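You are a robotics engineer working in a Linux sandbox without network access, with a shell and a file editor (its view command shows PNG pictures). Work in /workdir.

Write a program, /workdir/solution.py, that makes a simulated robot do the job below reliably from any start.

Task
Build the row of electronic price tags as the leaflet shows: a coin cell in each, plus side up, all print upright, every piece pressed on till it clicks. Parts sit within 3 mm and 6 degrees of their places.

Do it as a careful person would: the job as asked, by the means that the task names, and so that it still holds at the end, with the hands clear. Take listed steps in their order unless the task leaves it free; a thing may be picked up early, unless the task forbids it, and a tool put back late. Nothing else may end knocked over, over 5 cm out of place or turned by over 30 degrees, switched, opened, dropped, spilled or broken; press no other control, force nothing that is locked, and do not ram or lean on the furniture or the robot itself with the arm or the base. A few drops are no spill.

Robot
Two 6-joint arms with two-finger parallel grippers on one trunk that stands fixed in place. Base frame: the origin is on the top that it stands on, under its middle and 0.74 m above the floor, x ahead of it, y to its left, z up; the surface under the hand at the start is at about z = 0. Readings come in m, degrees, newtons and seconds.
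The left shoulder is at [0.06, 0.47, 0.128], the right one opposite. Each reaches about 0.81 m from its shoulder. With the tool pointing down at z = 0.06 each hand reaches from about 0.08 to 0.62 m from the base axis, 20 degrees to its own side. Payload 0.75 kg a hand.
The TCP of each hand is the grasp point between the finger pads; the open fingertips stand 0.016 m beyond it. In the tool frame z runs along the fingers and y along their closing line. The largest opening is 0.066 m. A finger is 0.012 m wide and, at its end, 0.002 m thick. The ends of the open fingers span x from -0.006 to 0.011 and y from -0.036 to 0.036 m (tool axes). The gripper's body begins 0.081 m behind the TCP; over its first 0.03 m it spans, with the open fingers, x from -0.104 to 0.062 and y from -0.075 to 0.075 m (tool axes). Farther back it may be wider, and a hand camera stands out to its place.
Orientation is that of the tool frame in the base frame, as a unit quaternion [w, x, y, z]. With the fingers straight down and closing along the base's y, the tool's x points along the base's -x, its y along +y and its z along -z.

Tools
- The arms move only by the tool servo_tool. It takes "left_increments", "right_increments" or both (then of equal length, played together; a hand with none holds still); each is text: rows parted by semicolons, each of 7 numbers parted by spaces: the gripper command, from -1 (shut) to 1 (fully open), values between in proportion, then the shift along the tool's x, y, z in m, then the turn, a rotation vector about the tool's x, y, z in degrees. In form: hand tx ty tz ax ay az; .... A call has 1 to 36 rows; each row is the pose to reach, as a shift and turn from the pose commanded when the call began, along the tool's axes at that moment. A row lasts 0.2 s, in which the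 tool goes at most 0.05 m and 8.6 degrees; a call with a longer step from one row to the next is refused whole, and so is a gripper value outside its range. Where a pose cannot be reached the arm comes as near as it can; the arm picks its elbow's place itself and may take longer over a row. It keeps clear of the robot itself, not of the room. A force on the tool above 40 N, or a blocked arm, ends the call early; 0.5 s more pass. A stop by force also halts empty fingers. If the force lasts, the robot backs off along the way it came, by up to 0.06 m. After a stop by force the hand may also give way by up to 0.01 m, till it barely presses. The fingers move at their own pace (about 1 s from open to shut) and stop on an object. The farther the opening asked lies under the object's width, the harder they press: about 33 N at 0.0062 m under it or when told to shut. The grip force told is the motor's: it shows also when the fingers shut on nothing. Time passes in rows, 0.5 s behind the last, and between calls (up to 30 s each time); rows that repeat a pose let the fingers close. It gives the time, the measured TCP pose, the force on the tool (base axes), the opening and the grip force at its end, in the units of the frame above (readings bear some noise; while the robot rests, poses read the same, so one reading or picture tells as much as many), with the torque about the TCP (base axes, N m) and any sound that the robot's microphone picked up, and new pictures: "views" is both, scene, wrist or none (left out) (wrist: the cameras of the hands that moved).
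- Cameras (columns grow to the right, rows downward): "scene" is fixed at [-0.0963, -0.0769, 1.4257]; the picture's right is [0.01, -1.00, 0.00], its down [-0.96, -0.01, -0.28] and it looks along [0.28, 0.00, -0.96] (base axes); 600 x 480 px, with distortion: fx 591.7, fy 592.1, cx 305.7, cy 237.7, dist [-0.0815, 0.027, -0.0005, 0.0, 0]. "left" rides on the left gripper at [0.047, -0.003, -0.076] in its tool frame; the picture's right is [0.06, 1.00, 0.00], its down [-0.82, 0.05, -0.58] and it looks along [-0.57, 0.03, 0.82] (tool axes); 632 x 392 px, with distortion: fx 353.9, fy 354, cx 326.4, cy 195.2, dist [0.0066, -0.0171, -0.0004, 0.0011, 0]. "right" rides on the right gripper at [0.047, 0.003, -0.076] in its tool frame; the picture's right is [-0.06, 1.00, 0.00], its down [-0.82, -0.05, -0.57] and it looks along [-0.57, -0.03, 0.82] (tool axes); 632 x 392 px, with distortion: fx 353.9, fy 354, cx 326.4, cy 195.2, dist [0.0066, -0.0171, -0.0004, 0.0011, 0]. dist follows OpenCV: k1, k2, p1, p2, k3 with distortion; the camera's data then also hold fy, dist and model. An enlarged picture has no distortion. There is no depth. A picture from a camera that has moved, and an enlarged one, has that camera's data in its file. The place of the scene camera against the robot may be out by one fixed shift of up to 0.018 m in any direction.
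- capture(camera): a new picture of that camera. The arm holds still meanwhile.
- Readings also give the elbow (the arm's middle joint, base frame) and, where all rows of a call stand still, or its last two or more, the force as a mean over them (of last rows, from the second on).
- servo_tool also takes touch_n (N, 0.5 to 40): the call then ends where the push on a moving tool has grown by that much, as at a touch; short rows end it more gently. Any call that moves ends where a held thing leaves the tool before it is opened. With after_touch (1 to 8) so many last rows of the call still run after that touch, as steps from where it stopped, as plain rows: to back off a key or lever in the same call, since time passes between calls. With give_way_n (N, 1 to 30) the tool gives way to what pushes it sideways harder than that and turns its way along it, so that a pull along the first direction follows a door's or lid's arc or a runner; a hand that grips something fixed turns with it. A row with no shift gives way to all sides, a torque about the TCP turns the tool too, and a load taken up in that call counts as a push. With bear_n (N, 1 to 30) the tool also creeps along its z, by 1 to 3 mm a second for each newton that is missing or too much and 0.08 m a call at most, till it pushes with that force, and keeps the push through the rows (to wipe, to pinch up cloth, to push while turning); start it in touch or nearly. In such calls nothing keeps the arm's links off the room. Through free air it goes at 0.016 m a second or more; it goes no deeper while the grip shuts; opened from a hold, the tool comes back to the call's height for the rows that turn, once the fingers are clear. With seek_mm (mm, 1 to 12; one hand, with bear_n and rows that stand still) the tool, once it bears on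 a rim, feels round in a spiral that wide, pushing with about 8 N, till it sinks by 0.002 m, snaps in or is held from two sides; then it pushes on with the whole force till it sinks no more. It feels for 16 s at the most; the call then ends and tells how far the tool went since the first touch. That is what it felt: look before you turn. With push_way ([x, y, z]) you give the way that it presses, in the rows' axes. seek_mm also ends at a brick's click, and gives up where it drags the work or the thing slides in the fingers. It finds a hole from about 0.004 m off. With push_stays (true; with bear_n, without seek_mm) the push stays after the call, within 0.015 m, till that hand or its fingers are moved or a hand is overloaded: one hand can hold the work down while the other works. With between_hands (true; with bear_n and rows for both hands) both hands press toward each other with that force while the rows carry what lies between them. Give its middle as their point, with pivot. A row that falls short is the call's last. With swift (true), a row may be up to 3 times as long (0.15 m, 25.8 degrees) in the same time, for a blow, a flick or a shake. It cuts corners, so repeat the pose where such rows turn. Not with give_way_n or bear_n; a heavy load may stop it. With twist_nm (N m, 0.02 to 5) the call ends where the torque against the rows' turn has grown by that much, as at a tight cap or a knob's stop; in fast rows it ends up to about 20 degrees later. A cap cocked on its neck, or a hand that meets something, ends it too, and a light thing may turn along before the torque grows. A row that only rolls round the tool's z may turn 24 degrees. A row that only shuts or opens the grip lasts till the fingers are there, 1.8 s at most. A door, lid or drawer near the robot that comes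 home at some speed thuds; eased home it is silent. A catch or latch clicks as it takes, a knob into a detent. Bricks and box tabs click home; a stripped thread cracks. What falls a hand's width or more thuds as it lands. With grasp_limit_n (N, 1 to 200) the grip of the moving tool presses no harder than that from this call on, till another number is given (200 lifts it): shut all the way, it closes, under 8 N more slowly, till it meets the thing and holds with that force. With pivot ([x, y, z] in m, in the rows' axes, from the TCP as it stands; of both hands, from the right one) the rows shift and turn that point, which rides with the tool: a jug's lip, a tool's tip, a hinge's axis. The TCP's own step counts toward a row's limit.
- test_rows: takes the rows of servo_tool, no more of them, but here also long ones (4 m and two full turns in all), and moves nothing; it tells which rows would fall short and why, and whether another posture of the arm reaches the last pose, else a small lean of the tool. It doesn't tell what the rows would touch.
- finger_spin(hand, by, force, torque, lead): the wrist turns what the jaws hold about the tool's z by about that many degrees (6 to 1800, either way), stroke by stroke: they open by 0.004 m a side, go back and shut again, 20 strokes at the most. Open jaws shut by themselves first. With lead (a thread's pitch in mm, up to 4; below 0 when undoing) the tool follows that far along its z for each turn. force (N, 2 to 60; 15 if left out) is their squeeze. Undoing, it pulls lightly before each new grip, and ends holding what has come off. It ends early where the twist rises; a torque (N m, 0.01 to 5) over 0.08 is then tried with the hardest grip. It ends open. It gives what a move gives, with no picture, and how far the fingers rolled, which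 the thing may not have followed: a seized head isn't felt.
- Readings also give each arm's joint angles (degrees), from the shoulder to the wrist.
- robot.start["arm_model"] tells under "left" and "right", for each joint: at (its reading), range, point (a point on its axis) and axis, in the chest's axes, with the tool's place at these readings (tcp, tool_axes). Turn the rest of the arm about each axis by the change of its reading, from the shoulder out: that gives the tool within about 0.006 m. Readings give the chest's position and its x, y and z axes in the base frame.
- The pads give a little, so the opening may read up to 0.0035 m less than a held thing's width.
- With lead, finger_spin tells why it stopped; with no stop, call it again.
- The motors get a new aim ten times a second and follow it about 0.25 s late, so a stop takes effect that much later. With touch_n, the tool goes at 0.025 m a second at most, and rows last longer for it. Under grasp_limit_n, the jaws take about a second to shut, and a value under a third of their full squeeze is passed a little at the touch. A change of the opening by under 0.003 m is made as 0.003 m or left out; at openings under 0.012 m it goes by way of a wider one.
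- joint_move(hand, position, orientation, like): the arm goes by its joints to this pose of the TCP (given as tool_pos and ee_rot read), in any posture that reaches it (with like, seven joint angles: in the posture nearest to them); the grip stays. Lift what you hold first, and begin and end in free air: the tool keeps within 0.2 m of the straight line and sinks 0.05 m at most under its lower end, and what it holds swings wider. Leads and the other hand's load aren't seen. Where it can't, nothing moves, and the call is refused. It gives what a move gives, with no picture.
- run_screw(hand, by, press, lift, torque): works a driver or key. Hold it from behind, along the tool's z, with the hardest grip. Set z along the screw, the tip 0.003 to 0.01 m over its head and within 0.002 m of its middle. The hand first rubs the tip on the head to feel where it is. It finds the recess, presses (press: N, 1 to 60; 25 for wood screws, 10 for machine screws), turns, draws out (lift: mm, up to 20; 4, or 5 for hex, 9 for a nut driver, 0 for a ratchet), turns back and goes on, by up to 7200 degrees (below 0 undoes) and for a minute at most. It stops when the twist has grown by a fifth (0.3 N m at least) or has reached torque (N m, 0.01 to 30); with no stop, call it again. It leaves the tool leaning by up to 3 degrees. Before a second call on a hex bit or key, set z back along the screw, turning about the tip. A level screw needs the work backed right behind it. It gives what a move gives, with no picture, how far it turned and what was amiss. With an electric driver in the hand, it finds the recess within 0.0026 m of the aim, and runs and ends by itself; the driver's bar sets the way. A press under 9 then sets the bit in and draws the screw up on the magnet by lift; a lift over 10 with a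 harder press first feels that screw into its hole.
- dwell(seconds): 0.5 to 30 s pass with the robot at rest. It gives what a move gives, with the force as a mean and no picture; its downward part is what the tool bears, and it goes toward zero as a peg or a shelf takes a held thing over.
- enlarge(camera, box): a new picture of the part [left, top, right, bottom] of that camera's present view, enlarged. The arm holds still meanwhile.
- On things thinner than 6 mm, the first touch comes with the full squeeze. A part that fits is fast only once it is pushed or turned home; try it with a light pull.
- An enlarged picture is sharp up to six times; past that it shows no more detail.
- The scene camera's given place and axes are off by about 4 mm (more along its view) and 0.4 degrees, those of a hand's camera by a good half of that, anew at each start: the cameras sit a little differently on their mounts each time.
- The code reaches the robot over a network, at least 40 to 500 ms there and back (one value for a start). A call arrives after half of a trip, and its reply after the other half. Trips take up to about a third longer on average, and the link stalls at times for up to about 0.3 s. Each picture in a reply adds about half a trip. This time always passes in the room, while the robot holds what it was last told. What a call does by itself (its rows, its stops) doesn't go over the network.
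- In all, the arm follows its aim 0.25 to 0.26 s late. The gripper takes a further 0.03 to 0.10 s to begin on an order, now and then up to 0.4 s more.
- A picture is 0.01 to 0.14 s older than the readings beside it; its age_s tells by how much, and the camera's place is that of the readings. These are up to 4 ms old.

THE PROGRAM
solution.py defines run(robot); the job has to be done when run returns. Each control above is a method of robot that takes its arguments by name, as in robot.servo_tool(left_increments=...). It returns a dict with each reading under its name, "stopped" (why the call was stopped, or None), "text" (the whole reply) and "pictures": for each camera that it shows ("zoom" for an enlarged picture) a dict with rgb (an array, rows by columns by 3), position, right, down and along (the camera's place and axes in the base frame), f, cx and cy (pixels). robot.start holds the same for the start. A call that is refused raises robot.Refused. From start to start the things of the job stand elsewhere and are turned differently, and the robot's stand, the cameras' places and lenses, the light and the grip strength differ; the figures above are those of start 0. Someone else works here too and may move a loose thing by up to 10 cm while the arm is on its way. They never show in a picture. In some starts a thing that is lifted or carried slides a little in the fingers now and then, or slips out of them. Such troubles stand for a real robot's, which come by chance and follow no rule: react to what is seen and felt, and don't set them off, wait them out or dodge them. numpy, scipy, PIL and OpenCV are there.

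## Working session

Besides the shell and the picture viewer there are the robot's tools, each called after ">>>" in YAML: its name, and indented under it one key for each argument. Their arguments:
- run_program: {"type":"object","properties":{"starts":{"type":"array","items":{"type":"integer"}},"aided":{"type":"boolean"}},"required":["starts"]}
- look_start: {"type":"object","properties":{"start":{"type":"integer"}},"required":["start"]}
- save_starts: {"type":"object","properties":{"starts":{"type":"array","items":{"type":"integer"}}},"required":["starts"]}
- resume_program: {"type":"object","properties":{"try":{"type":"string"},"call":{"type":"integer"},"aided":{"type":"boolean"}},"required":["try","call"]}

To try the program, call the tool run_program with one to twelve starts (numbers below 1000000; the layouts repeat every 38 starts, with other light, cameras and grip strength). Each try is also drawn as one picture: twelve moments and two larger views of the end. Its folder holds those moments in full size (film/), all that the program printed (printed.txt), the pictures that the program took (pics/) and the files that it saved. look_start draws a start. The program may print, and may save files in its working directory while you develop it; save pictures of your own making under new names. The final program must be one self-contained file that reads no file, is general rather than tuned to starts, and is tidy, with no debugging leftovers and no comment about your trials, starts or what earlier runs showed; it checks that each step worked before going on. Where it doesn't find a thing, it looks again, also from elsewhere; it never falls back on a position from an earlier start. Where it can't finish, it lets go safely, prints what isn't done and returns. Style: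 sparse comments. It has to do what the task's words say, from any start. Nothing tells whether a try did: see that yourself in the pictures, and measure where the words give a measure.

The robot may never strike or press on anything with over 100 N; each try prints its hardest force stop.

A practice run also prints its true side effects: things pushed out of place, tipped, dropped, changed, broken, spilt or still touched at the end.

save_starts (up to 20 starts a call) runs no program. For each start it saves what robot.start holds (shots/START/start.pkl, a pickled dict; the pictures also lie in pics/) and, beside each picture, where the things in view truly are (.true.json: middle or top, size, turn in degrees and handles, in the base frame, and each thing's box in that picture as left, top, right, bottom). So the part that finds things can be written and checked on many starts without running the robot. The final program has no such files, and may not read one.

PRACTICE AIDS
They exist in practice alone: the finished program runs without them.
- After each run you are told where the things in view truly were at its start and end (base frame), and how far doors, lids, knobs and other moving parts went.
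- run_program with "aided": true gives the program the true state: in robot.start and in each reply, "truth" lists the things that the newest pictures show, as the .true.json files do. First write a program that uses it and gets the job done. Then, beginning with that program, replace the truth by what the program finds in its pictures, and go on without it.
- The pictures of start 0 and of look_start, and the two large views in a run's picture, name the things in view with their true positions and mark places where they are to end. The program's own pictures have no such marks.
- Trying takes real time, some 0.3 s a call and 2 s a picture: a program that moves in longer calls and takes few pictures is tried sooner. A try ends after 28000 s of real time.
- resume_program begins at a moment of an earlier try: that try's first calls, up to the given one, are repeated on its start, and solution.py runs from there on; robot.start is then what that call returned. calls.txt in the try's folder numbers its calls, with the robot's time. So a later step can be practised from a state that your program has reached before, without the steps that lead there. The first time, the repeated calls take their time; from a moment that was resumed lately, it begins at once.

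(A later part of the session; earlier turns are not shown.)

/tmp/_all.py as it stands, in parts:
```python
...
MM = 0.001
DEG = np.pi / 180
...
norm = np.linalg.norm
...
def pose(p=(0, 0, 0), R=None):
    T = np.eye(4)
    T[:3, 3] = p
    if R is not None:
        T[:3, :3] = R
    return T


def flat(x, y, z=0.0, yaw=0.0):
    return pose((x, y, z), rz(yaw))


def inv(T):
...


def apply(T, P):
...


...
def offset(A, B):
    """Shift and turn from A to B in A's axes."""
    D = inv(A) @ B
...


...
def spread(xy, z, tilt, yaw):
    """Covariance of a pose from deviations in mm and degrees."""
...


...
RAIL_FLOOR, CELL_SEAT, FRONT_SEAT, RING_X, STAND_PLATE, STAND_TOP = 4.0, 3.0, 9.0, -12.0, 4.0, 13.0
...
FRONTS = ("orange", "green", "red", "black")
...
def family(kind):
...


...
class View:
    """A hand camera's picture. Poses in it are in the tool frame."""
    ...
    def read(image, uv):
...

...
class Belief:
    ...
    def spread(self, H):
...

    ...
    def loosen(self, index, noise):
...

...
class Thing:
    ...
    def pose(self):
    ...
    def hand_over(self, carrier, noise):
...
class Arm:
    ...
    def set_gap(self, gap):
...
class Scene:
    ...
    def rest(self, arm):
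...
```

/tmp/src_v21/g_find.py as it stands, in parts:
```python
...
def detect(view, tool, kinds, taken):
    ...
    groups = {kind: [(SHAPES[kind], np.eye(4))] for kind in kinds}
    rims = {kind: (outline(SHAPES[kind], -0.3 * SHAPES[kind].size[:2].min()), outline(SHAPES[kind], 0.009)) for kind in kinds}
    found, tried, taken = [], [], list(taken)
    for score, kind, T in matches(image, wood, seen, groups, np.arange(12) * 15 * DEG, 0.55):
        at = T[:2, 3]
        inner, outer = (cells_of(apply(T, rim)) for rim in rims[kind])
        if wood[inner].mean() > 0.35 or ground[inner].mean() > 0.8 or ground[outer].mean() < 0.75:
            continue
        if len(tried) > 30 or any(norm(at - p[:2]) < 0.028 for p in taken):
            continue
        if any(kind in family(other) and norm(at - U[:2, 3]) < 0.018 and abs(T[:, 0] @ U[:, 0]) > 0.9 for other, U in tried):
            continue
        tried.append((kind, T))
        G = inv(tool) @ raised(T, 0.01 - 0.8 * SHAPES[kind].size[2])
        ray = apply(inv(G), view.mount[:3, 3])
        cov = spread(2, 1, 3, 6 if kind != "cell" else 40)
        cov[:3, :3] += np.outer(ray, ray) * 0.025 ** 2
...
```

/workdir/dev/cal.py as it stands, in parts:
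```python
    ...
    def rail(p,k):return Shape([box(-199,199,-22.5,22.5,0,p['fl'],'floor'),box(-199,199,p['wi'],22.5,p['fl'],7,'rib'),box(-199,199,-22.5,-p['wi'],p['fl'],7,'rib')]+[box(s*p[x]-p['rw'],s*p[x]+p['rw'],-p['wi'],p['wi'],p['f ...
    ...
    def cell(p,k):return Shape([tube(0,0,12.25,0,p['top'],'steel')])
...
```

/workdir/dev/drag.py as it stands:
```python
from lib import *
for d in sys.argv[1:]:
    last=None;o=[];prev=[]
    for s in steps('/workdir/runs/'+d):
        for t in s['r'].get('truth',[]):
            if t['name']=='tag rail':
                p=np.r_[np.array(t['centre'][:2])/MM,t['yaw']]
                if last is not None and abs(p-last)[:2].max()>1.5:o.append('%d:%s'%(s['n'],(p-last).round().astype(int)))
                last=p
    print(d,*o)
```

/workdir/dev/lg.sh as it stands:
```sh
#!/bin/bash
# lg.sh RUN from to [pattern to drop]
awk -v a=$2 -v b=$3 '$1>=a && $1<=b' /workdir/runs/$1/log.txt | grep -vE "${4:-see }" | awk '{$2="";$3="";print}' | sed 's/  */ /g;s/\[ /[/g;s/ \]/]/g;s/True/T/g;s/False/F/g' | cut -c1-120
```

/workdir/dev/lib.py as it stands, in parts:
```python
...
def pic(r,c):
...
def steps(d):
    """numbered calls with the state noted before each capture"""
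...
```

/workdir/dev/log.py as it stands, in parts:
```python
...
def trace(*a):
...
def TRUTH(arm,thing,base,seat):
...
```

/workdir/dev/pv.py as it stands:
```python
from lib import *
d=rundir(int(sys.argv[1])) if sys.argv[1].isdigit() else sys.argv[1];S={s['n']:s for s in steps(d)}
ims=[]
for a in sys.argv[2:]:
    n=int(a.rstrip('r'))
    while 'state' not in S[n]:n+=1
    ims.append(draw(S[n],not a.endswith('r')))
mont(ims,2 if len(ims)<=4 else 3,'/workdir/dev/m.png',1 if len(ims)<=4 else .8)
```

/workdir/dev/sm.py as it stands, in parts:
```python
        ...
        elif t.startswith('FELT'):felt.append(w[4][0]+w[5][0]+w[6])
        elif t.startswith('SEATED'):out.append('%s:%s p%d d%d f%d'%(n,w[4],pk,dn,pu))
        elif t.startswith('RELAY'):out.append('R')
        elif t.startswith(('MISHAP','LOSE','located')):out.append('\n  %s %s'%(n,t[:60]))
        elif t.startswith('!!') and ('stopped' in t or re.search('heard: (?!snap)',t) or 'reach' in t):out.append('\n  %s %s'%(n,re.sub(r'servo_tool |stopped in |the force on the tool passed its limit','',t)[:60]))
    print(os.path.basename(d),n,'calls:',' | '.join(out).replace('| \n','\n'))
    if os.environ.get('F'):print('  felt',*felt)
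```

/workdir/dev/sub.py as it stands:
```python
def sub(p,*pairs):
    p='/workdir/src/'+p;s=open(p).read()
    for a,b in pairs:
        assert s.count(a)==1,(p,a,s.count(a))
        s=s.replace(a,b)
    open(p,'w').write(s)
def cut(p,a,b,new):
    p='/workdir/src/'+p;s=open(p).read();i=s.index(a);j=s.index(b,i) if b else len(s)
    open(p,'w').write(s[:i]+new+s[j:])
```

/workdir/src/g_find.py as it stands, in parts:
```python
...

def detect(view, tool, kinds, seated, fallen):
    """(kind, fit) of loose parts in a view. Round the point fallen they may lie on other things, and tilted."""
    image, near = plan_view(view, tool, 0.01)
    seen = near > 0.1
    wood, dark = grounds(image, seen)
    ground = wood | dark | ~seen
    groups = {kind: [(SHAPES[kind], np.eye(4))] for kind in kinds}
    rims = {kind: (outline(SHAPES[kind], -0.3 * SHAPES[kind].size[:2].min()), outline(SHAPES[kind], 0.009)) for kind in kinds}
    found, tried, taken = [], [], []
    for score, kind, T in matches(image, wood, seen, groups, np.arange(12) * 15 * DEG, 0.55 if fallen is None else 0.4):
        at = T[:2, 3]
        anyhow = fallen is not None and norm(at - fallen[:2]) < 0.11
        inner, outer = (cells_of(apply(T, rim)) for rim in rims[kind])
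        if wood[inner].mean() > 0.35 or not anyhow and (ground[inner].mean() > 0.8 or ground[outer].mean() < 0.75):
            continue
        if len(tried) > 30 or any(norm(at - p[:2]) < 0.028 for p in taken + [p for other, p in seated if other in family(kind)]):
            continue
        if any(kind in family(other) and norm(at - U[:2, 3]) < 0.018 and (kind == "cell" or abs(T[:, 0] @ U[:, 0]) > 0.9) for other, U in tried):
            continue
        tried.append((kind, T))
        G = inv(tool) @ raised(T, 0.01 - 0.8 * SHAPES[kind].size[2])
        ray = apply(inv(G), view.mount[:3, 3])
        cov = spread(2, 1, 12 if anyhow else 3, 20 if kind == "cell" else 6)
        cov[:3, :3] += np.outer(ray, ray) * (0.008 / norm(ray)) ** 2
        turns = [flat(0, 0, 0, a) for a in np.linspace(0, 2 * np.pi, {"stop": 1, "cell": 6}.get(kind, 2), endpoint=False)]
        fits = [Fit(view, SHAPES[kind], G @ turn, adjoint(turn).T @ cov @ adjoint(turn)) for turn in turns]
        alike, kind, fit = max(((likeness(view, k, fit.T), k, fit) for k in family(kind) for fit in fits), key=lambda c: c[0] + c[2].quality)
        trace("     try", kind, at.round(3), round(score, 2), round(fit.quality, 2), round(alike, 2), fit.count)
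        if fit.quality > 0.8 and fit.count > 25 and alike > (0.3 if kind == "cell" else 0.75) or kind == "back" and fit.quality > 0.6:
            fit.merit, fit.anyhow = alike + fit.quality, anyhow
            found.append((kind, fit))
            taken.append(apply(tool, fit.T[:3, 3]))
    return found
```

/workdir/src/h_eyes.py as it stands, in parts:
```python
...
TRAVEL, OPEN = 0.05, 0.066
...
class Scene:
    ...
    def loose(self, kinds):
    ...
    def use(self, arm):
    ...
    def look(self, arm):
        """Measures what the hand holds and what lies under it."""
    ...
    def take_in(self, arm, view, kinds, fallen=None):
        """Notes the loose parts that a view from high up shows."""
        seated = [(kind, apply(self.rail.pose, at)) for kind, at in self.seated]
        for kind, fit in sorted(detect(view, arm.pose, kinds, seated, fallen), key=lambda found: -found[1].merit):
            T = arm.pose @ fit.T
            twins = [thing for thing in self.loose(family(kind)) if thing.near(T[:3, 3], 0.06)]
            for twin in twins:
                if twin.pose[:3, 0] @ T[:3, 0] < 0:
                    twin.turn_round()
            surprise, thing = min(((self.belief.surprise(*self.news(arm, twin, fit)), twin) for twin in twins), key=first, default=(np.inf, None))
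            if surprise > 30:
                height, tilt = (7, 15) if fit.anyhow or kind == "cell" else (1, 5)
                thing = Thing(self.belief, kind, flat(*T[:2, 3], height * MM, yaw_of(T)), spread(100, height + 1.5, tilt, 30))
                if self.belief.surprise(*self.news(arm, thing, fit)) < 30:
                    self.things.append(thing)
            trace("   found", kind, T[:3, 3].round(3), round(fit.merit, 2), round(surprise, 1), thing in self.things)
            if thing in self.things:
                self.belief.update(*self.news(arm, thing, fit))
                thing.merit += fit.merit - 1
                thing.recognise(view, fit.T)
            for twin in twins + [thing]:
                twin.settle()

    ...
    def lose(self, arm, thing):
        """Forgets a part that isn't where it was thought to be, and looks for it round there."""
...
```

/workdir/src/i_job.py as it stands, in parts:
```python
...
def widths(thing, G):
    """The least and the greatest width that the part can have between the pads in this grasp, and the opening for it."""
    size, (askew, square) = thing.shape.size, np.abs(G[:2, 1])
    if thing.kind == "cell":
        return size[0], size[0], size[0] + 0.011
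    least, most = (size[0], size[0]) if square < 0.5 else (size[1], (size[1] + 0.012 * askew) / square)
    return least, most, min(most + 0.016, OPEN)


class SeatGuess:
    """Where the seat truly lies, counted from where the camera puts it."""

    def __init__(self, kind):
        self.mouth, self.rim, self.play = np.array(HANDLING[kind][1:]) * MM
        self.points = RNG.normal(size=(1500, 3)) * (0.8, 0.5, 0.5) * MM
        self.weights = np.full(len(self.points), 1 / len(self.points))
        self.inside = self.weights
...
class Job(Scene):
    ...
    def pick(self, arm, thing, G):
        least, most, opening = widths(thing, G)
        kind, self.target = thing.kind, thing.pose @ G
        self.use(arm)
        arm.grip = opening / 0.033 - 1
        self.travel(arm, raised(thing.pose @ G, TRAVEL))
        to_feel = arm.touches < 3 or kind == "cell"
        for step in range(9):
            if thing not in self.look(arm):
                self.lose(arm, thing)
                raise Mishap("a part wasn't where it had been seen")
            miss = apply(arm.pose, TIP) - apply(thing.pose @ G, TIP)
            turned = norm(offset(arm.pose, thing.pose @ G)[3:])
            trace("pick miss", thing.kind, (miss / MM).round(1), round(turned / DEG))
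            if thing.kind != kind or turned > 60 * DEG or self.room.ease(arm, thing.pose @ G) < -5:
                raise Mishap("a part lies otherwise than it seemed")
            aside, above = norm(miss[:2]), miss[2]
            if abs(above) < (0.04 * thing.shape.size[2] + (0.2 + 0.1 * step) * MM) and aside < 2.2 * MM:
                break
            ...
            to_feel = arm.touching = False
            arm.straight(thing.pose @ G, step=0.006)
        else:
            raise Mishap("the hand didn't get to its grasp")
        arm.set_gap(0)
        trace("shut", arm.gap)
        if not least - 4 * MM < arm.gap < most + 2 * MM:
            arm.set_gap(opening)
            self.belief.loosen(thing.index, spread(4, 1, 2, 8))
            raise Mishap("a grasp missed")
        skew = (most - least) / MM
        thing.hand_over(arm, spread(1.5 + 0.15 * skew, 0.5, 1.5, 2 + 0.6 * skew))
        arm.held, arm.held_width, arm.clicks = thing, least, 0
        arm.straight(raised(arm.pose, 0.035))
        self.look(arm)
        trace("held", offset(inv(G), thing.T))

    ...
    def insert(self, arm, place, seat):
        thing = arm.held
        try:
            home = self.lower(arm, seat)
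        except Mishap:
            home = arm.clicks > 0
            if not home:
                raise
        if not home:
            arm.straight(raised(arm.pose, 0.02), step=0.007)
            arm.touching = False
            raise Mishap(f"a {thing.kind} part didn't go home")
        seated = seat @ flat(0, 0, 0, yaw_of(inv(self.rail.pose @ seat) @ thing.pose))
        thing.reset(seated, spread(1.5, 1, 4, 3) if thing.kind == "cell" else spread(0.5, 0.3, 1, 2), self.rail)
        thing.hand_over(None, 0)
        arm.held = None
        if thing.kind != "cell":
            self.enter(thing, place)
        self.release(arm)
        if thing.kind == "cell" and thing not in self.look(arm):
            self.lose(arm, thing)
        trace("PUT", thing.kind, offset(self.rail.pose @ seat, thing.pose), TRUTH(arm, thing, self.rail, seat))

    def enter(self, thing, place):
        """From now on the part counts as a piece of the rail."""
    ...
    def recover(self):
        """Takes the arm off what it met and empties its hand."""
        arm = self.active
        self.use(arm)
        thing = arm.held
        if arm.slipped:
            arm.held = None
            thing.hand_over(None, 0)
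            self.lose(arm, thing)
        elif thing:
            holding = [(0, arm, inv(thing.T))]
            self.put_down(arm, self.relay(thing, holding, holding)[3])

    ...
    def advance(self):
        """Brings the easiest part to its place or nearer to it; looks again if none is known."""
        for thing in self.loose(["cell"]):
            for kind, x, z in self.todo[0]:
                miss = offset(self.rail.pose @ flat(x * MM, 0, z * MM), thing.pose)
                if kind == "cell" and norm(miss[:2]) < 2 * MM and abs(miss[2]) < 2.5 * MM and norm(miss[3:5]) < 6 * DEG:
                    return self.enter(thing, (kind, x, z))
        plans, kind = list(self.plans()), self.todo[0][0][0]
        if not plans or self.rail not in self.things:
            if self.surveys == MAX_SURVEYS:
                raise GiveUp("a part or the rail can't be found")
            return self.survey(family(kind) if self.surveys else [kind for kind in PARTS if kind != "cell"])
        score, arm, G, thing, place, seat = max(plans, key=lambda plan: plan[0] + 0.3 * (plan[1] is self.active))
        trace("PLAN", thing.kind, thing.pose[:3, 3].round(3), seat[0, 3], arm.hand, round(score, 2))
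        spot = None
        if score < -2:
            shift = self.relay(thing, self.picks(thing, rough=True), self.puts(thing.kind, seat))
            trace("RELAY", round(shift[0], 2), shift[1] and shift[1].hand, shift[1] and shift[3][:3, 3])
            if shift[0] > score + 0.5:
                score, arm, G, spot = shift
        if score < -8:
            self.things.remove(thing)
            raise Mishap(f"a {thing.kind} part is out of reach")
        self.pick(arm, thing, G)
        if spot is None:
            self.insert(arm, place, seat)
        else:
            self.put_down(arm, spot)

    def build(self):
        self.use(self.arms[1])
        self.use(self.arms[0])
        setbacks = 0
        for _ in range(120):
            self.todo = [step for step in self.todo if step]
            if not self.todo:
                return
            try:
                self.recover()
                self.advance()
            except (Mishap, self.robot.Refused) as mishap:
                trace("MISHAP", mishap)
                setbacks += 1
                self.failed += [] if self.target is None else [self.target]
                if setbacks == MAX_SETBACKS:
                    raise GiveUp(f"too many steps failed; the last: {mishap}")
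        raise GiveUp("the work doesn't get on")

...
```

View /workdir/dev/m.png

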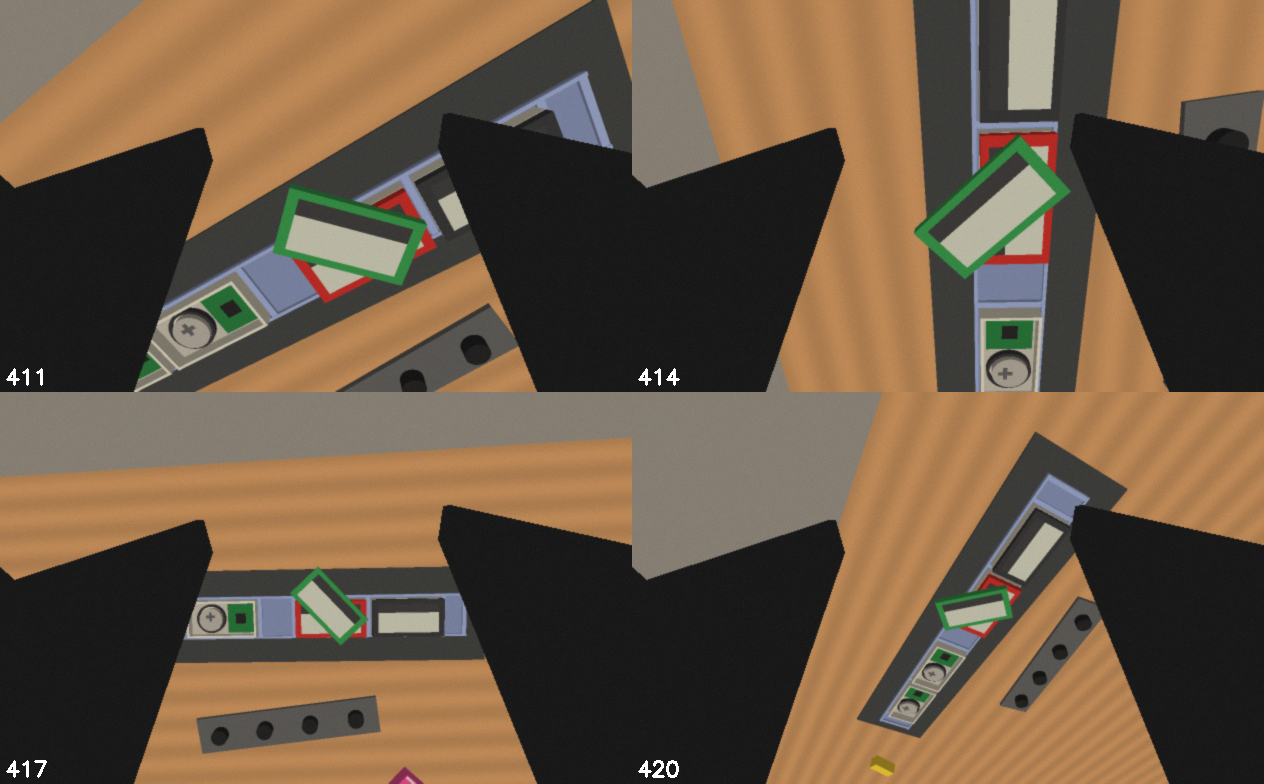

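```bash
cd /workdir/dev; cat > _e.py <<'E'
from sub import *
sub('g_find.py',
("for p in taken + [p for other, p in seated if other in family(kind)]):","for p in taken):"),
('''        if any(kind in family(other) and norm(at - U[:2, 3]) < 0.018 and (kind == "cell" or abs(T[:, 0] @ U[:, 0]) > 0.9) for other, U in tried):
''','''        if among(kind, T, tried):
'''),
("(0.008 / norm(ray)) ** 2","((0.012 if anyhow else 0.008) / norm(ray)) ** 2"),
('''        if fit.quality > 0.8 and fit.count''','''        if among(kind, tool @ fit.T, seated):
            continue
        if fit.quality > 0.8 and fit.count'''),
('''def detect(''','''def among(kind, T, parts):
    """Whether one of these (kind, pose) is a like part that lies alike."""
    return any(other in family(kind) and norm((T - U)[:2, 3]) < 0.018 and (kind == "cell" or abs(T[:, 0] @ U[:, 0]) > 0.9) for other, U in parts)


def detect('''))
sub('h_eyes.py',("[(kind, apply(self.rail.pose, at)) for","[(kind, self.rail.pose @ pose(at)) for"))
E
python3 _e.py; python3 - <<'E'
from lib import *
import lib
S={s['n']:s for s in steps('/tmp/mock')}
for n in(411,414,417,420):
    s=S[n];st=s['state'];v=View(pic(s['r'],st['hand']),st['mount'],st['gap']);R=[t[1] for t in st['things'] if t[0]=='rail'][0]
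    print(n,[(k,(st['pose']@x.T)[:3,3].round(3)) for k,x in detect(v,st['pose'],FRONTS,[('red',R@pose((.057,0,.013))),('black',R@pose((.135,0,.013)))],np.array([.389,-.068,0]))])
for run in('021_start0','021_start24'):
  out=[]
  for s in steps('../runs/'+run):
    if 'state' not in s or not 205<s['n']<345:continue
    st=s['state'];R=[t[1] for t in st['things'] if t[0]=='rail'][0];p=apply(inv(R),st['pose'][:3,3])
    if abs(p[1])>.07 or p[2]<.05:continue
    v=View(pic(s['r'],st['hand']),st['mount'],st['gap']);T=[]
    lib.trace=lambda *a:T.append(a)
    detect(v,st['pose'],['cell'],[],st['pose'][:3,3])
    tr=[np.array(t['centre'][:2]) for t in s['r']['truth'] if t['name']=='coin cell']
    out+=[(s['n'],*(apply(inv(R),[*a[2],0])[:2]/MM).round().astype(int).tolist(),float(a[4]),float(a[5])) for a in T if a[4]>.7 and min(norm(a[2]-c) for c in tr)>.035]
  print(run,out)
E
```

```text
411 [('green', array([ 0.37, -0.07,  0.03]))]
414 [('green', array([ 0.37, -0.07,  0.03]))]
417 [('green', array([ 0.37, -0.07,  0.02]))]
420 [('green', array([ 0.37, -0.07,  0.02]))]
021_start0 [(229, -70, -3, 0.84, 0.48), (229, 121, 2, 0.81, 0.52), (298, -144, -8, 0.75, 0.24)]
021_start24 [(233, 120, -4, 0.76, 0.2), (262, 46, 1, 0.75, -0.05), (290, -144, 0, 0.76, 0.4), (290, -70, 3, 0.88, 0.54)]
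```

```bash
cd /workdir/dev; cat > _e.py <<'E'
from sub import *
sub('g_find.py',
('''    return any(other in family(kind) and norm((T - U)[:2, 3]) < 0.018 and (kind == "cell" or abs(T[:, 0] @ U[:, 0]) > 0.9) for other, U in parts)
''','''    reach, parallel = (0.011, -1) if kind == "cell" else (0.018, 0.9)
    return any(other in family(kind) and norm((T - U)[:2, 3]) < reach and abs(T[:, 0] @ U[:, 0]) > parallel for other, U in parts)
'''))
sub('h_eyes.py',
('''for kind, at in self.seated]
''','''for kind, at in self.seated]
        # An empty holder looks much like a cell.
        seated += [("cell", T @ flat(RING_X * MM, 0)) for kind, T in seated if kind == "back"]
'''))
sub('i_job.py',
('''        if thing.kind == "cell" and thing not in self.look(arm):
            self.lose(arm, thing)
        trace("PUT", thing.kind, offset(self.rail.pose @ seat, thing.pose), TRUTH(arm, thing, self.rail, seat))
''','''        if thing.kind == "cell":
            self.follow_up(arm, thing)
        trace("PUT", thing.kind, offset(self.rail.pose @ seat, thing.pose), TRUTH(arm, thing, self.rail, seat))

    def follow_up(self, arm, thing):
        """Looks where a part that has left the hand lies; a cell that lies flat in an open holder is done."""
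        if thing not in self.look(arm):
            return self.lose(arm, thing)
        for kind, x, z in self.todo[0]:
            miss = offset(self.rail.pose @ flat(x * MM, 0, z * MM), thing.pose)
            if kind == "cell" and norm(miss[:2]) < 2 * MM and abs(miss[2]) < 2.5 * MM and norm(miss[3:5]) < 6 * DEG:
                return self.enter(thing, (kind, x, z))
'''),
('''        for thing in self.loose(["cell"]):
            for kind, x, z in self.todo[0]:
                miss = offset(self.rail.pose @ flat(x * MM, 0, z * MM), thing.pose)
                if kind == "cell" and norm(miss[:2]) < 2 * MM and abs(miss[2]) < 2.5 * MM and norm(miss[3:5]) < 6 * DEG:
                    return self.enter(thing, (kind, x, z))
        plans, kind''','''        plans, kind'''),
('''        arm = self.active
        self.use(arm)
        thing = arm.held
        if arm.slipped:
            arm.held = None
            thing.hand_over(None, 0)
            self.lose(arm, thing)
        elif thing:
''','''        arm, thing, slipped = self.active, self.active.held, self.active.slipped
        if slipped:
            arm.held = None
            thing.hand_over(None, spread(2, 2, 4, 4))
        self.use(arm)
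        if slipped:
            arm.set_gap(OPEN)
            self.follow_up(arm, thing)
        elif thing:
'''),
('''            self.belief.loosen(thing.index, spread(4, 1, 2, 8))
''','''            self.lose(arm, thing)
'''),
('''            self.todo = [step for step in self.todo if step]
            if not self.todo:
                return
            try:
                self.recover()
                self.advance()
''','''            try:
                self.recover()
                self.todo = [step for step in self.todo if step]
                if not self.todo:
                    return
                self.advance()
'''))
E
python3 _e.py; sed -i 's/^        elif t.startswith(.SEATED.)/        elif t.startswith("PUT") and w[4]=="cell":out.append("(%s)"%" ".join(w[-7:]).replace("yaw","y").replace("tilt","t"))\n&/' sm.py; ./build.sh dev/log.py dev/rec.py
```

```text
1633 solution.py
```

>>> run_program:
  starts: [24,1,10,7]
  aided: true

```text
start 24: the program ran to its end; ended at 980 s after 577 calls; force stops 0; side effects: none; picture: runs/022_start24/film.png
truly, at the start (base frame, m): tag rail middle [0.37, 0.056, 0.007], turned -82.0 degrees; coin cell middle [0.22, 0.066, 0.016], turned -92.0 degrees; coin cell middle [0.219, 0.016, 0.016], turned -92.0 degrees; coin cell middle [0.217, -0.033, 0.016], turned -92.0 degrees; coin cell middle [0.216, -0.083, 0.016], turned -92.0 degrees; tag back middle [0.173, 0.193, 0.006], turned 164.0 degrees; noodle sauce tag front middle [0.317, -0.124, 0.006], turned -141.0 degrees; tag back middle [0.111, 0.279, 0.006], turned -67.0 degrees; pickled greens tag front middle [0.17, -0.254, 0.005], turned -148.0 degrees; sale flag middle [0.231, -0.367, 0.008], turned -49.0 degrees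; tag back middle [0.359, 0.302, 0.007], turned 36.0 degrees; stock powder tag front middle [0.27, -0.496, 0.005], turned 0.0 degrees; tag back middle [0.234, 0.324, 0.006], turned -175.0 degrees; table salt tag front middle [0.306, -0.307, 0.005], turned 87.0 degrees; end stop middle [0.101, 0.003, 0.008], turned 0.0 degrees; rubber mat middle [0.37, 0.056, 0.002], turned -82.0 degrees
truly, at the end (base frame, m): tag rail middle [0.369, 0.051, 0.007], turned -81.0 degrees; end stop middle [0.341, 0.234, 0.015], turned -81.0 degrees; tag back middle [0.36, 0.107, 0.013], turned -82.0 degrees; noodle sauce tag front middle [0.349, 0.184, 0.021], turned -82.0 degrees; pickled greens tag front middle [0.36, 0.107, 0.021], turned -82.0 degrees; sale flag middle [0.369, 0.051, 0.015], turned -80.0 degrees; tag back middle [0.377, -0.005, 0.013], turned -82.0 degrees; stock powder tag front middle [0.377, -0.005, 0.021], turned -81.0 degrees; tag back middle [0.349, 0.184, 0.013], turned -82.0 degrees; price tag chart middle [0.583, -0.24, 0.133], turned -93.0 degrees; price tag leaflet middle [0.586, 0.237, 0.133], turned -89.0 degrees

start 1: the program ran to its end; ended at 1048 s after 533 calls; force stops 0; side effects: none; picture: runs/022_start1/film.png
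truly, at the start (base frame, m): tag rail middle [0.361, -0.014, 0.007], turned -92.0 degrees; coin cell middle [0.232, 0.058, 0.016], turned -85.0 degrees; coin cell middle [0.237, 0.008, 0.016], turned -85.0 degrees; coin cell middle [0.241, -0.042, 0.016], turned -85.0 degrees; coin cell middle [0.246, -0.092, 0.016], turned -85.0 degrees; end stop middle [0.345, 0.3, 0.008], turned 69.0 degrees; tag back middle [0.134, -0.056, 0.006], turned -77.0 degrees; noodle sauce tag front middle [0.388, -0.493, 0.005], turned -86.0 degrees; tag back middle [0.07, 0.104, 0.006], turned 32.0 degrees; pickled greens tag front middle [0.42, -0.319, 0.005], turned -168.0 degrees; sale flag middle [0.16, -0.141, 0.008], turned -135.0 degrees; tag back middle [0.229, 0.388, 0.006], turned -35.0 degrees; stock powder tag front middle [0.151, -0.233, 0.005], turned -132.0 degrees; tag back middle [0.435, 0.093, 0.007], turned 69.0 degrees; table salt tag front middle [0.269, -0.224, 0.005], turned -4.0 degrees; end stop middle [0.274, -0.384, 0.008], turned -57.0 degrees
truly, at the end (base frame, m): tag rail middle [0.356, -0.015, 0.007], turned -92.0 degrees; end stop middle [0.364, 0.17, 0.015], turned -91.0 degrees; tag back middle [0.354, -0.072, 0.013], turned -92.0 degrees; noodle sauce tag front middle [0.362, 0.12, 0.021], turned -92.0 degrees; tag back middle [0.362, 0.12, 0.013], turned -92.0 degrees; pickled greens tag front middle [0.359, 0.042, 0.021], turned -92.0 degrees; sale flag middle [0.356, -0.015, 0.015], turned -93.0 degrees; tag back middle [0.359, 0.042, 0.013], turned -92.0 degrees; stock powder tag front middle [0.354, -0.072, 0.021], turned -92.0 degrees; tag back middle [0.351, -0.15, 0.013], turned -92.0 degrees; table salt tag front middle [0.351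, -0.15, 0.021], turned -92.0 degrees; end stop middle [0.349, -0.2, 0.015], turned 87.0 degrees; price tag chart middle [0.583, -0.247, 0.133], turned -92.0 degrees; price tag leaflet middle [0.595, 0.24, 0.133], turned -94.0 degrees; header card middle [0.305, 0.845, 0.046], turned 0.0 degrees

start 10: the program ran to its end; ended at 724 s after 291 calls; force stops 0; side effects: none; picture: runs/022_start10/film.png
truly, at the start (base frame, m): tag rail middle [0.308, 0.071, 0.007], turned -91.0 degrees; coin cell middle [0.2, 0.05, 0.016], turned -114.0 degrees; coin cell middle [0.18, 0.005, 0.016], turned -114.0 degrees; coin cell middle [0.159, -0.041, 0.016], turned -114.0 degrees; coin cell middle [0.139, -0.087, 0.016], turned -114.0 degrees; end stop middle [0.373, 0.125, 0.01], turned -79.0 degrees; tag back middle [0.192, 0.448, 0.006], turned -113.0 degrees; noodle sauce tag front middle [0.174, -0.281, 0.005], turned -130.0 degrees; tag back middle [0.107, 0.167, 0.006], turned 88.0 degrees; pickled greens tag front middle [0.321, -0.406, 0.005], turned -141.0 degrees; sale flag middle [0.22, -0.49, 0.008], turned 64.0 degrees; stock powder tag front middle [0.298, -0.285, 0.005], turned 118.0 degrees; tag back middle [0.222, 0.254, 0.007], turned -32.0 degrees; table salt tag front middle [0.162, -0.162, 0.005], turned 4.0 degrees; end stop middle [0.087, -0.321, 0.008], turned -43.0 degrees; rubber mat middle [0.308, 0.071, 0.002], turned -91.0 degrees
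truly, at the end (base frame, m): tag rail middle [0.306, 0.073, 0.007], turned -90.0 degrees; coin cell middle [0.2, 0.05, 0.016], turned -114.0 degrees; coin cell middle [0.18, 0.005, 0.016], turned -114.0 degrees; coin cell middle [0.159, -0.041, 0.016], turned -114.0 degrees; coin cell middle [0.139, -0.087, 0.016], turned -114.0 degrees; end stop middle [0.373, 0.126, 0.01], turned -80.0 degrees; tag back middle [0.186, 0.443, 0.006], turned -106.0 degrees; noodle sauce tag front middle [0.174, -0.281, 0.005], turned -130.0 degrees; tag back middle [0.305, 0.016, 0.013], turned -90.0 degrees; pickled greens tag front middle [0.321, -0.406, 0.005], turned -141.0 degrees; sale flag middle [0.22, -0.49, 0.008], turned 64.0 degrees; tag back middle [0.306, 0.13, 0.013], turned -91.0 degrees; stock powder tag front middle [0.298, -0.285, 0.005], turned 118.0 degrees; tag back middle [0.307, 0.208, 0.013], turned -91.0 degrees; table salt tag front middle [0.162, -0.162, 0.005], turned 4.0 degrees; end stop middle [0.087, -0.321, 0.008], turned -43.0 degrees
Stopped: too many steps failed; the last: a part wasn't where it had been seen. Not fitted: back, cell, cell, cell, cell, orange, green, red, black, flag, stop, stop

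start 7: the program ran to its end; ended at 935 s after 431 calls; force stops 0; side effects: none; picture: runs/022_start7/film.png
truly, at the start (base frame, m): tag rail middle [0.41, 0.043, 0.006], turned 86.0 degrees; coin cell middle [0.22, 0.075, 0.016], turned -90.0 degrees; coin cell middle [0.22, 0.025, 0.016], turned -90.0 degrees; coin cell middle [0.22, -0.025, 0.016], turned -90.0 degrees; coin cell middle [0.22, -0.075, 0.016], turned -90.0 degrees; end stop middle [0.274, -0.063, 0.008], turned -172.0 degrees; tag back middle [0.305, 0.326, 0.006], turned 132.0 degrees; noodle sauce tag front middle [0.117, -0.066, 0.005], turned -128.0 degrees; tag back middle [0.212, 0.212, 0.006], turned 37.0 degrees; pickled greens tag front middle [0.396, -0.443, 0.005], turned 150.0 degrees; sale flag middle [0.437, -0.512, 0.008], turned 100.0 degrees; tag back middle [0.247, 0.135, 0.006], turned -2.0 degrees; stock powder tag front middle [0.311, -0.295, 0.005], turned -36.0 degrees; table salt tag front middle [0.132, -0.311, 0.005], turned 161.0 degrees; end stop middle [0.405, -0.315, 0.008], turned 171.0 degrees; rubber mat middle [0.356, -0.013, 0.002], turned -89.0 degrees
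truly, at the end (base frame, m): tag rail middle [0.412, 0.048, 0.006], turned 86.0 degrees; coin cell middle [0.418, 0.116, 0.012], turned -94.0 degrees; coin cell middle [0.219, -0.01, 0.012], turned -77.0 degrees; coin cell middle [0.423, 0.194, 0.011], turned -94.0 degrees; end stop middle [0.274, -0.063, 0.008], turned -172.0 degrees; tag back middle [0.422, 0.182, 0.011], turned -95.0 degrees; noodle sauce tag front middle [0.117, -0.066, 0.005], turned -128.0 degrees; tag back middle [0.416, 0.104, 0.012], turned -95.0 degrees; pickled greens tag front middle [0.396, -0.443, 0.005], turned 150.0 degrees; sale flag middle [0.437, -0.512, 0.008], turned 100.0 degrees; tag back middle [0.408, -0.009, 0.013], turned -95.0 degrees; stock powder tag front middle [0.311, -0.295, 0.005], turned -36.0 degrees; tag back middle [0.401, -0.087, 0.013], turned -95.0 degrees; table salt tag front middle [0.132, -0.311, 0.005], turned 161.0 degrees; end stop middle [0.405, -0.315, 0.008], turned 171.0 degrees; price tag leaflet middle [0.581, 0.255, 0.133], turned -87.0 degrees
Stopped: a part or the rail can't be found. Not fitted: cell, orange, green, red, black, flag, stop, stop
```

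```bash
cd /workdir/dev; F=1 python3 sm.py 22 | grep -v located | sed 's/a part wasn.t where it had been seen/notthere/;s/MISHAP/M/g' | cut -c1-700; python3 drag.py ../runs/022_* | cut -c1-200
```

```text
022_start1 531 calls: 
  372 M a part lies otherwise than it seemed | 407:green p3 d2 f7 | R | 451:orange p3 d1 f2 | 478:flag p3 d1 f3 | 501:stop p3 d1 f1 | 529:stop p3 d1 f4
  felt rb0.4 lb-1.0 lb-0.8 rb0.0 rc1.6 rc1.1 lc0.5 rc0.7 lc0.2
022_start10 290 calls: 
  35 LOSE back [0.222 0.256 0.003] 
  38 M notthere | 65:back p3 d1 f3 | 95:back p3 d1 f3 | 127:back p3 d1 f4 | R 
  141 !! row 3 (left hand): the held thing left the tool; the comm 
  141 M the part slipped 
  144 LOSE back [0.191 0.449 0.036] | R 
  148 !! None left hand out of reach, approached as far as the arm 
  148 M the arm was held up | R 
  150 !! None left hand out of reach, approached as far as the arm 
  150 M the arm was held up | R 
  151 M a back part is out of reach | R 
  180 M a back part is out of reach 
  212 LOSE back [0.305 0.161 0.002] 
  225 M notthere 
  227 LOSE back [0.307 0.094 0.008] 
  240 M notthere 
  242 LOSE back [0.293 0.159 0.025] 
  248 M notthere 
  250 LOSE back [0.307 0.156 0.007] 
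  262 M notthere | R 
  264 LOSE back [0.311 0.094 0.004] 
  276 M notthere 
  278 LOSE back [0.31 0.163 0.003] 
  290 M notthere
  felt lb2.1 lb0.6 lb0.2
022_start24 575 calls: 
  felt lb1.2 lb0.3 lb0.4 rb2.4 rc1.8 rc0.8 lc0.6 lc0.9
022_start7 415 calls: 
  265 !! row 3 (left hand): the held thing left the tool; the comm 
  265 M the part slipped 
  268 LOSE cell [ 0.222 -0.023 0.049] | 312:cell p7 d1 f0 | (0.6 0.8 1 y 0 t 4) | R 
  312 M a cell part is out of reach | R 
  372 M a cell part is out of reach | R 
  400 M a cell part is out of reach | R 
  400 M a cell part is out of reach
  felt lb0.5 lb0.4 lb-0.0 rb-1.1 rc0.9 lc1.1 lc0.4 lc0.3
../runs/022_start1 391:[1 2 0] 406:[ 0 -2  0] 522:[0 2 0]
../runs/022_start10
../runs/022_start24 268:[-1  2  0] 358:[ 0 -2  1] 517:[ 0 -2  0] 520:[ 0 -2  0] 522:[2 1 0]
../runs/022_start7 92:[ 0 -2  0] 213:[0 2 0]
```

View /workdir/runs/022_start24/film.png

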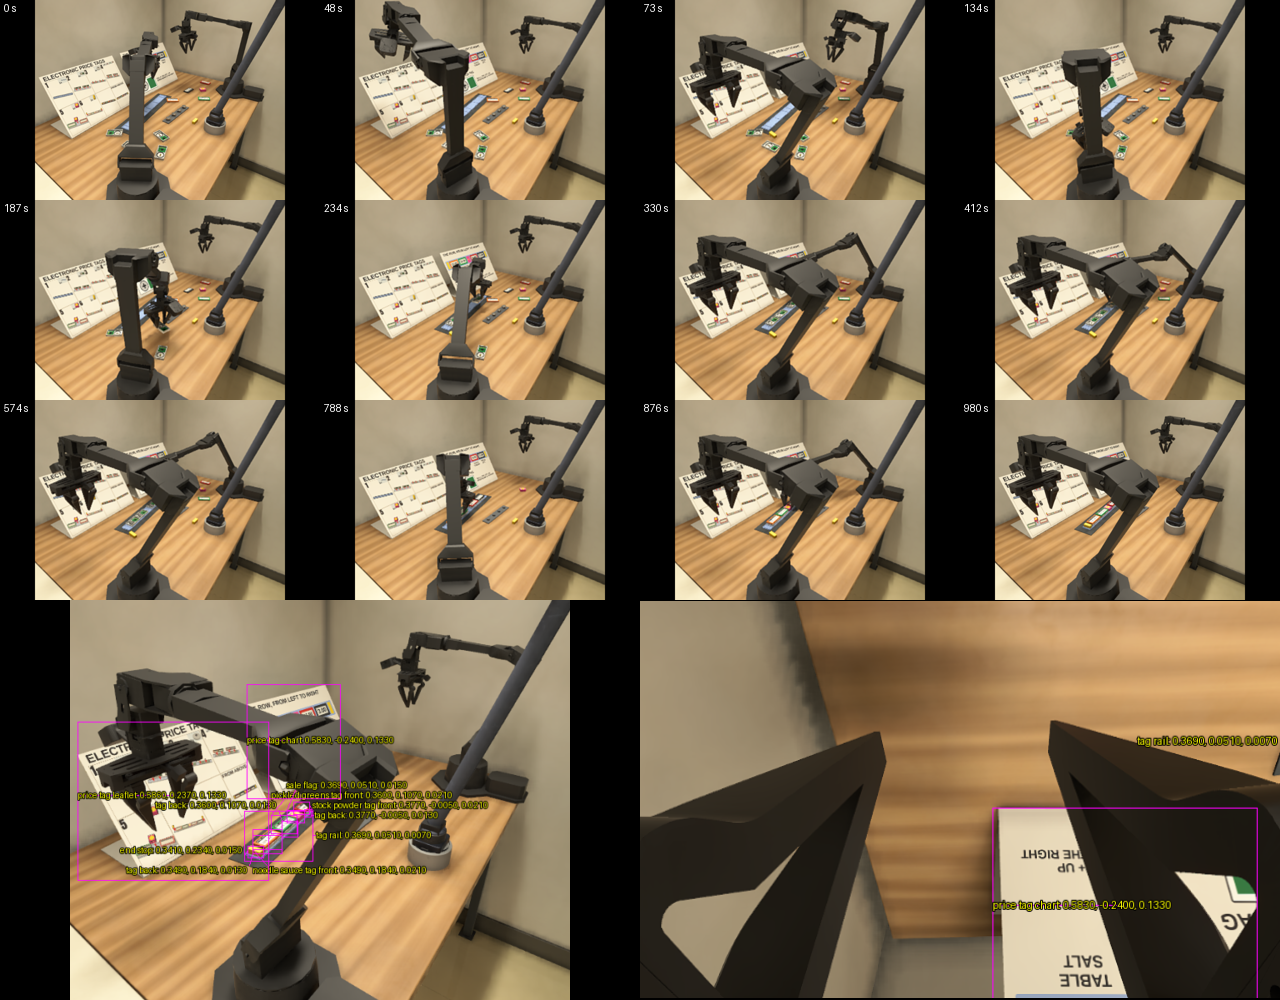

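```bash
cd /workdir/dev; python3 - <<'E'
s=open('sm.py').read()
s=s.replace("elif t.startswith(('MISHAP','LOSE','located')):out.append('\\n  %s %s'%(n,t[:60]))","elif t.startswith(('MISHAP','LOSE')) or t.startswith('located') and int(n)>40:out.append('\\n  %s %s'%(n,t.replace('MISHAP ','M ').replace(\"a part wasn't where it had been seen\",'notthere')[:60]))")
s=s.replace("out.append('%s:%s p%d d%d f%d'%(n,w[4],pk,dn,pu))","out.append('%s:%s %d/%d/%d'%(n,w[4][:2],pk,dn,pu))")
s=s.replace("' | '.join(out).replace('| \\n','\\n')","' '.join(out)")
open('sm.py','w').write(s)
E
python3 sm.py 022_start24 022_start1; ./lg.sh 022_start10 127 151 "see |try" | cut -c1-110;  ./lg.sh 022_start7 245 276 "see stand" | cut -c1-110
```

```text
022_start24 575 calls: 60:ba 3/1/3 89:ba 3/1/2 119:ba 4/1/3 R 177:ba 5/1/2 209:ce 3/1/0 (0.3 0.8 0 y -10 t 0) 238:ce 4/1/0 (0.4 -0.3 0 y -1 t 0) 270:ce 4/1/0 (0.3 1.0 0 y 2 t 0) 311:ce 8/1/0 (0.3 0.8 0 y 0 t 0) 334:bl 3/1/1 363:re 3/1/2 R 420:or 5/1/3 R 474:gr 5/1/2 R 521:fl 3/1/2 546:st 3/1/2 573:st 3/1/3
022_start1 531 calls: 61:ba 3/1/2 93:ba 3/1/4 121:ba 3/1/1 R 178:ba 4/1/2 211:ce 4/1/0 (0.1 0.4 0 y 0 t 0) 240:ce 4/1/0 (0.0 0.4 0 y 1 t 0) 270:ce 4/1/0 (-0.1 -0.6 0 y 10 t 0) R 320:ce 3/1/0 (-0.1 -1.7 0 y 1 t 0) 343:re 3/1/1 367:bl 3/1/1 
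  372 M a part lies otherwise than it seemed 407:gr 3/2/7 R 451:or 3/1/2 478:fl 3/1/3 501:st 3/1/1 529:st 3/1/4
127 SEATED back
129 PUT back [0. 0. 0. -0. -0. -0.7] true 0.0 0.0 0 yaw -1 tilt 0
129 PLAN back [0.19 0.449 -0.] 0.135 right -9.0
129 RELAY -4.49 left [0.28 0.44 0.]
132 pick miss back [1.3 0.2 53.3] 1
134 pick miss back [0.8 0.2 19.5] 0
136 pick miss back [0.6 0.4 -1.] 0
139 pick miss back [0.8 0.5 -0.5] 0
140 shut 0.0437
141 !! servo_tool stopped in row 3 (left hand): the held thing left the tool; the commanded pose is now the me
141 MISHAP the part slipped
144 lost back 0.35 618
144 LOSE back [0.191 0.449 0.036]
147 found back [0.185 0.443 0.001] 1.5 inf T
147 PLAN back [0.185 0.443 0.002] 0.135 right -9.0
147 RELAY -7.18 left [0.28 0.44 0.]
148 !! servo_tool None left hand out of reach, approached as far as the arm can: row 8 (row 8: the arm would m
148 MISHAP the arm was held up
149 PLAN back [0.185 0.443 0.002] 0.135 right -9.0
149 RELAY -7.88 left [0.28 0.44 0.]
150 !! servo_tool None left hand out of reach, approached as far as the arm can: row 1 (row 1: the arm would m
150 MISHAP the arm was held up
151 PLAN back [0.185 0.443 0.002] 0.135 right -9.0
151 RELAY -8.58 left [0.28 0.44 0.]
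151 MISHAP a back part is out of reach
246 see cell 0.83 83 [1.3 2. 3.5 2.9 -0.2 0.3] 3
246 see rail 0.75 1448 [0.5 -0.5 -1. 0.3 -0.2 0.1] 4
246 SEATED cell
246 PUT cell [0.2 0.8 0.7 1.4 -0. 0.4] true 0.7 1.2 1 yaw 0 tilt 4
246 PLAN cell [0.222 -0.025 0.014] -0.147 left -0.21
249 see cell 0.95 82 [-1.2 -2.5 -3.2 -5.4 0.7 1.9] 5
249 see cell 0.73 83 [0.2 0.6 -0. -1. -1. -0.4] 1
249 pick miss cell [0.9 -4. 51.5] 1
251 see cell 0.84 82 [-1.2 -0.3 -0.7 -0.8 -0.1 1.] 1
251 see cell 0.89 76 [0.4 -0.2 -0.4 -0.1 -1.3 -0.2] 0
251 pick miss cell [0. -1.3 22.7] 0
254 see cell 0.94 83 [0.2 -0.3 -1.2 -0.2 0.3 0.2] 1
254 see cell 1.0 43 [0.4 -0.2 0.1 -2.6 -0.6 0.5] 2
254 FELT left cell 0.4 [47.7 -0.3 -77.3]
257 see cell 0.94 83 [-0.8 -0.5 -0.3 -0.3 -0.5 -0.1] 1
257 see cell 0.97 60 [0.1 -0.3 -0.2 -1.9 0.5 -0.3] 1
257 pick miss cell [0.2 -0.8 0.9] 0
260 see cell 0.94 83 [0.8 -0. -0.8 -0.4 -0.6 -0.3] 2
260 see cell 1.0 62 [0.1 -0.2 -0.2 -1. -0.2 -0.3] 0
260 pick miss cell [-1.5 1.5 -0.9] 0
263 see cell 0.92 83 [-0.9 -0.3 -0.8 -0.2 -0.6 0.3] 1
263 see cell 0.98 61 [0.1 -0.1 -0.2 -0.8 0.2 -0.1] 0
263 pick miss cell [-0.6 -1. 0.7] 0
264 shut 0.0229
265 !! servo_tool stopped in row 3 (left hand): the held thing left the tool; the commanded pose is now the me
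265 MISHAP the part slipped
268 see cell 0.46 82 [-3.7 6.8 -5.4 -1.6 1.4 0.6] 13
268 see cell 0.3 82 [-13.4 5.6 -1. 2.8 6.6 1.4] 30
268 lost cell 0.3 82
268 see cell 0.81 84 [0.2 -0.3 -1.1 0.1 -1.8 -0.9] 1
268 LOSE cell [0.222 -0.023 0.049]
271 try cell [0.219 -0.006] 0.55 0.88 0.83 74
271 found cell [0.224 -0.009 0.006] 1.7 1214.0 T
271 PLAN cell [0.222 -0.075 0.013] -0.147 left -0.45
273 see cell 0.9 81 [-0.5 -0.9 -1.3 -5.4 0.3 1.5] 5
273 pick miss cell [0.5 -0.9 44.] 0
275 see cell 0.82 82 [-1.4 -0.8 0. -3.3 0.9 0.9] 4
275 see cell 0.96 77 [0.9 -1.7 3.5 -2.1 -2.1 -1.7] 2
275 pick miss cell [0.2 -1.3 22.] 0
```

```bash
cd /workdir/dev; cat > cells.sh <<'E'
#!/bin/bash
for r in "$@"; do echo $r; awk '/FELT.* cell/{f=$7} /pick miss cell/{p=$0;sub(/.*\[/,"",p);sub(/\].*/,"",p);c=1} /shut/&&c{printf "%s felt %s miss(%s) gap %s ",$1,f,p,$5;f="-";c=0;h=1} / held /&&h{s=$0;sub(/.*\[/,"",s);printf "held(%s ",s;h=0} / miss cell/&&!/pick/{m=$0;sub(/.*\[/,"",m);gsub(/True|yaw/,"",m)} / down /&&m{print "rest(" m,$6;m=""} /slipped/&&h{print "SLIP";h=0}' /workdir/runs/$r/log.txt | sed 's/  */ /g;s/( /(/g'; done
E
chmod +x cells.sh; ./cells.sh 022_start24 022_start1 022_start7
```

```text
022_start24
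191 felt 1.8 miss(0.8 -1.4 -0.5) gap 0.0228 held(-0.8 -0.9 0.2 -0.9 0.1 0. ] rest(0.5 0.6 0.2 0.4 -0.2 0.1] true 0.5 1.8 0 0 tilt 3 0.93
224 felt 0.8 miss(-0.8 0.5 -0.5) gap 0.0228 held(-0.3 0.4 0.5 -0.9 -0.4 0.4] rest(0.2 -0.8 0.3 -0.3 -0.2 0. ] true 0.4 -0.3 0 0 tilt 2 0.92
254 felt 0.6 miss(1.6 -0.2 0.4) gap 0.0228 held(0.1 -1.7 -0.2 1.2 0.7 0.1] rest(0.1 -0.8 1.2 -1.1 -0.2 0.3] true -0.6 1.1 0 1 tilt 0 0.57
297 felt 0.9 miss(-0.4 0.6 -0.5) gap 0.0228 held(-0.1 0.3 0.3 -1. -0.4 0.4] rest(0.9 0.1 0.5 -0. 0. -0.2] true 1.4 1.6 0 0 tilt 3 0.93
022_start1
195 felt 1.6 miss(0.3 1.6 0.1) gap 0.0228 held(0.4 -1. -0.5 -1. -0.6 0.4] rest(-0.1 -0.6 -0.3 -0.6 -0. -0.2] true 0.1 0.4 0 1 tilt 1 0.93
226 felt 1.1 miss(0.1 0.7 -0.2) gap 0.0228 held(0.7 -0.7 0.2 -0.8 -0.1 0.4] rest(-0.3 0.6 0.3 -0. 0.1 0.1] true -0.0 1.4 0 1 tilt 3 0.95
256 felt 0.5 miss(1.3 0.1 0.6) gap 0.0228 held(0.6 -0.7 -1.4 -0.7 0.3 0.8] rest(-0.1 -0.7 -0.4 -0.9 0.2 0.2] true -0.0 -1.6 0 10 tilt 0 0.9
283 felt 0.7 miss(0.2 -0.3 0.1) gap 0.0228 held(-0.9 0.3 0.2 0. 0.6 0.1] 305 felt 0.2 miss(0.5 -0.8 -0.1) gap 0.0228 held(-0.8 -0.5 0.2 0.5 0.4 0.2] rest(0.4 -0.4 0.5 0.2 0.3 0.1] true -0.2 -0.7 0 1 tilt 1 0.95
022_start7
201 felt 0.9 miss(0.7 -0.1 -0.6) gap 0.0229 held(-0.6 -0.7 0.6 -0.5 0. -0.1] rest(-0.1 0.5 -0.1 0.3 -0. 0. ] true -0.7 0.5 3 -1 tilt 1 0.95
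228 felt 1.1 miss(-2.1 -0.5 -0.1) gap 0.0229 held(-0.2 2.1 -0.3 -1.1 -0.5 0.2] rest(0.6 0.6 0.6 0. 0.1 0.1] true 0.7 1.2 2 0 tilt 1 0.91
264 felt 0.4 miss(-0.6 -1. 0.7) gap 0.0229 held(265 538 p89 !! servo_tool stopped in row 3 (left hand): the held thing left the tool; the commanded pose is now the measured one stopped in row 3 (left hand): the held thing left the tool; the commanded pose is now the measured one 294 felt 0.3 miss(-0.3 -0.8 0.8) gap 0.0229 held(-0.1 0.7 0.1 -0.6 0.5 0.2] rest(-0.3 -0.1 0.8 0.1 -0. -0.2] true -0.5 1.7 1 -1 tilt 3 0.92
```

```bash
cd /workdir/dev; python3 pv.py ../runs/022_start7 263r 268r 271r; cp m.png m2.png; python3 pv.py ../runs/022_start10 132r 139r 144r 147r; python3 -c "
import cv2,numpy as np
a=cv2.imread('m2.png');b=cv2.imread('m.png');h,w=392,632
im=np.vstack([np.hstack([a[:h,:w],a[h:2*h,:w]]),np.hstack([b[:h,w:],b[h:,w:]])]);cv2.imwrite('m.png',im)"
```

```text
(no output)
```

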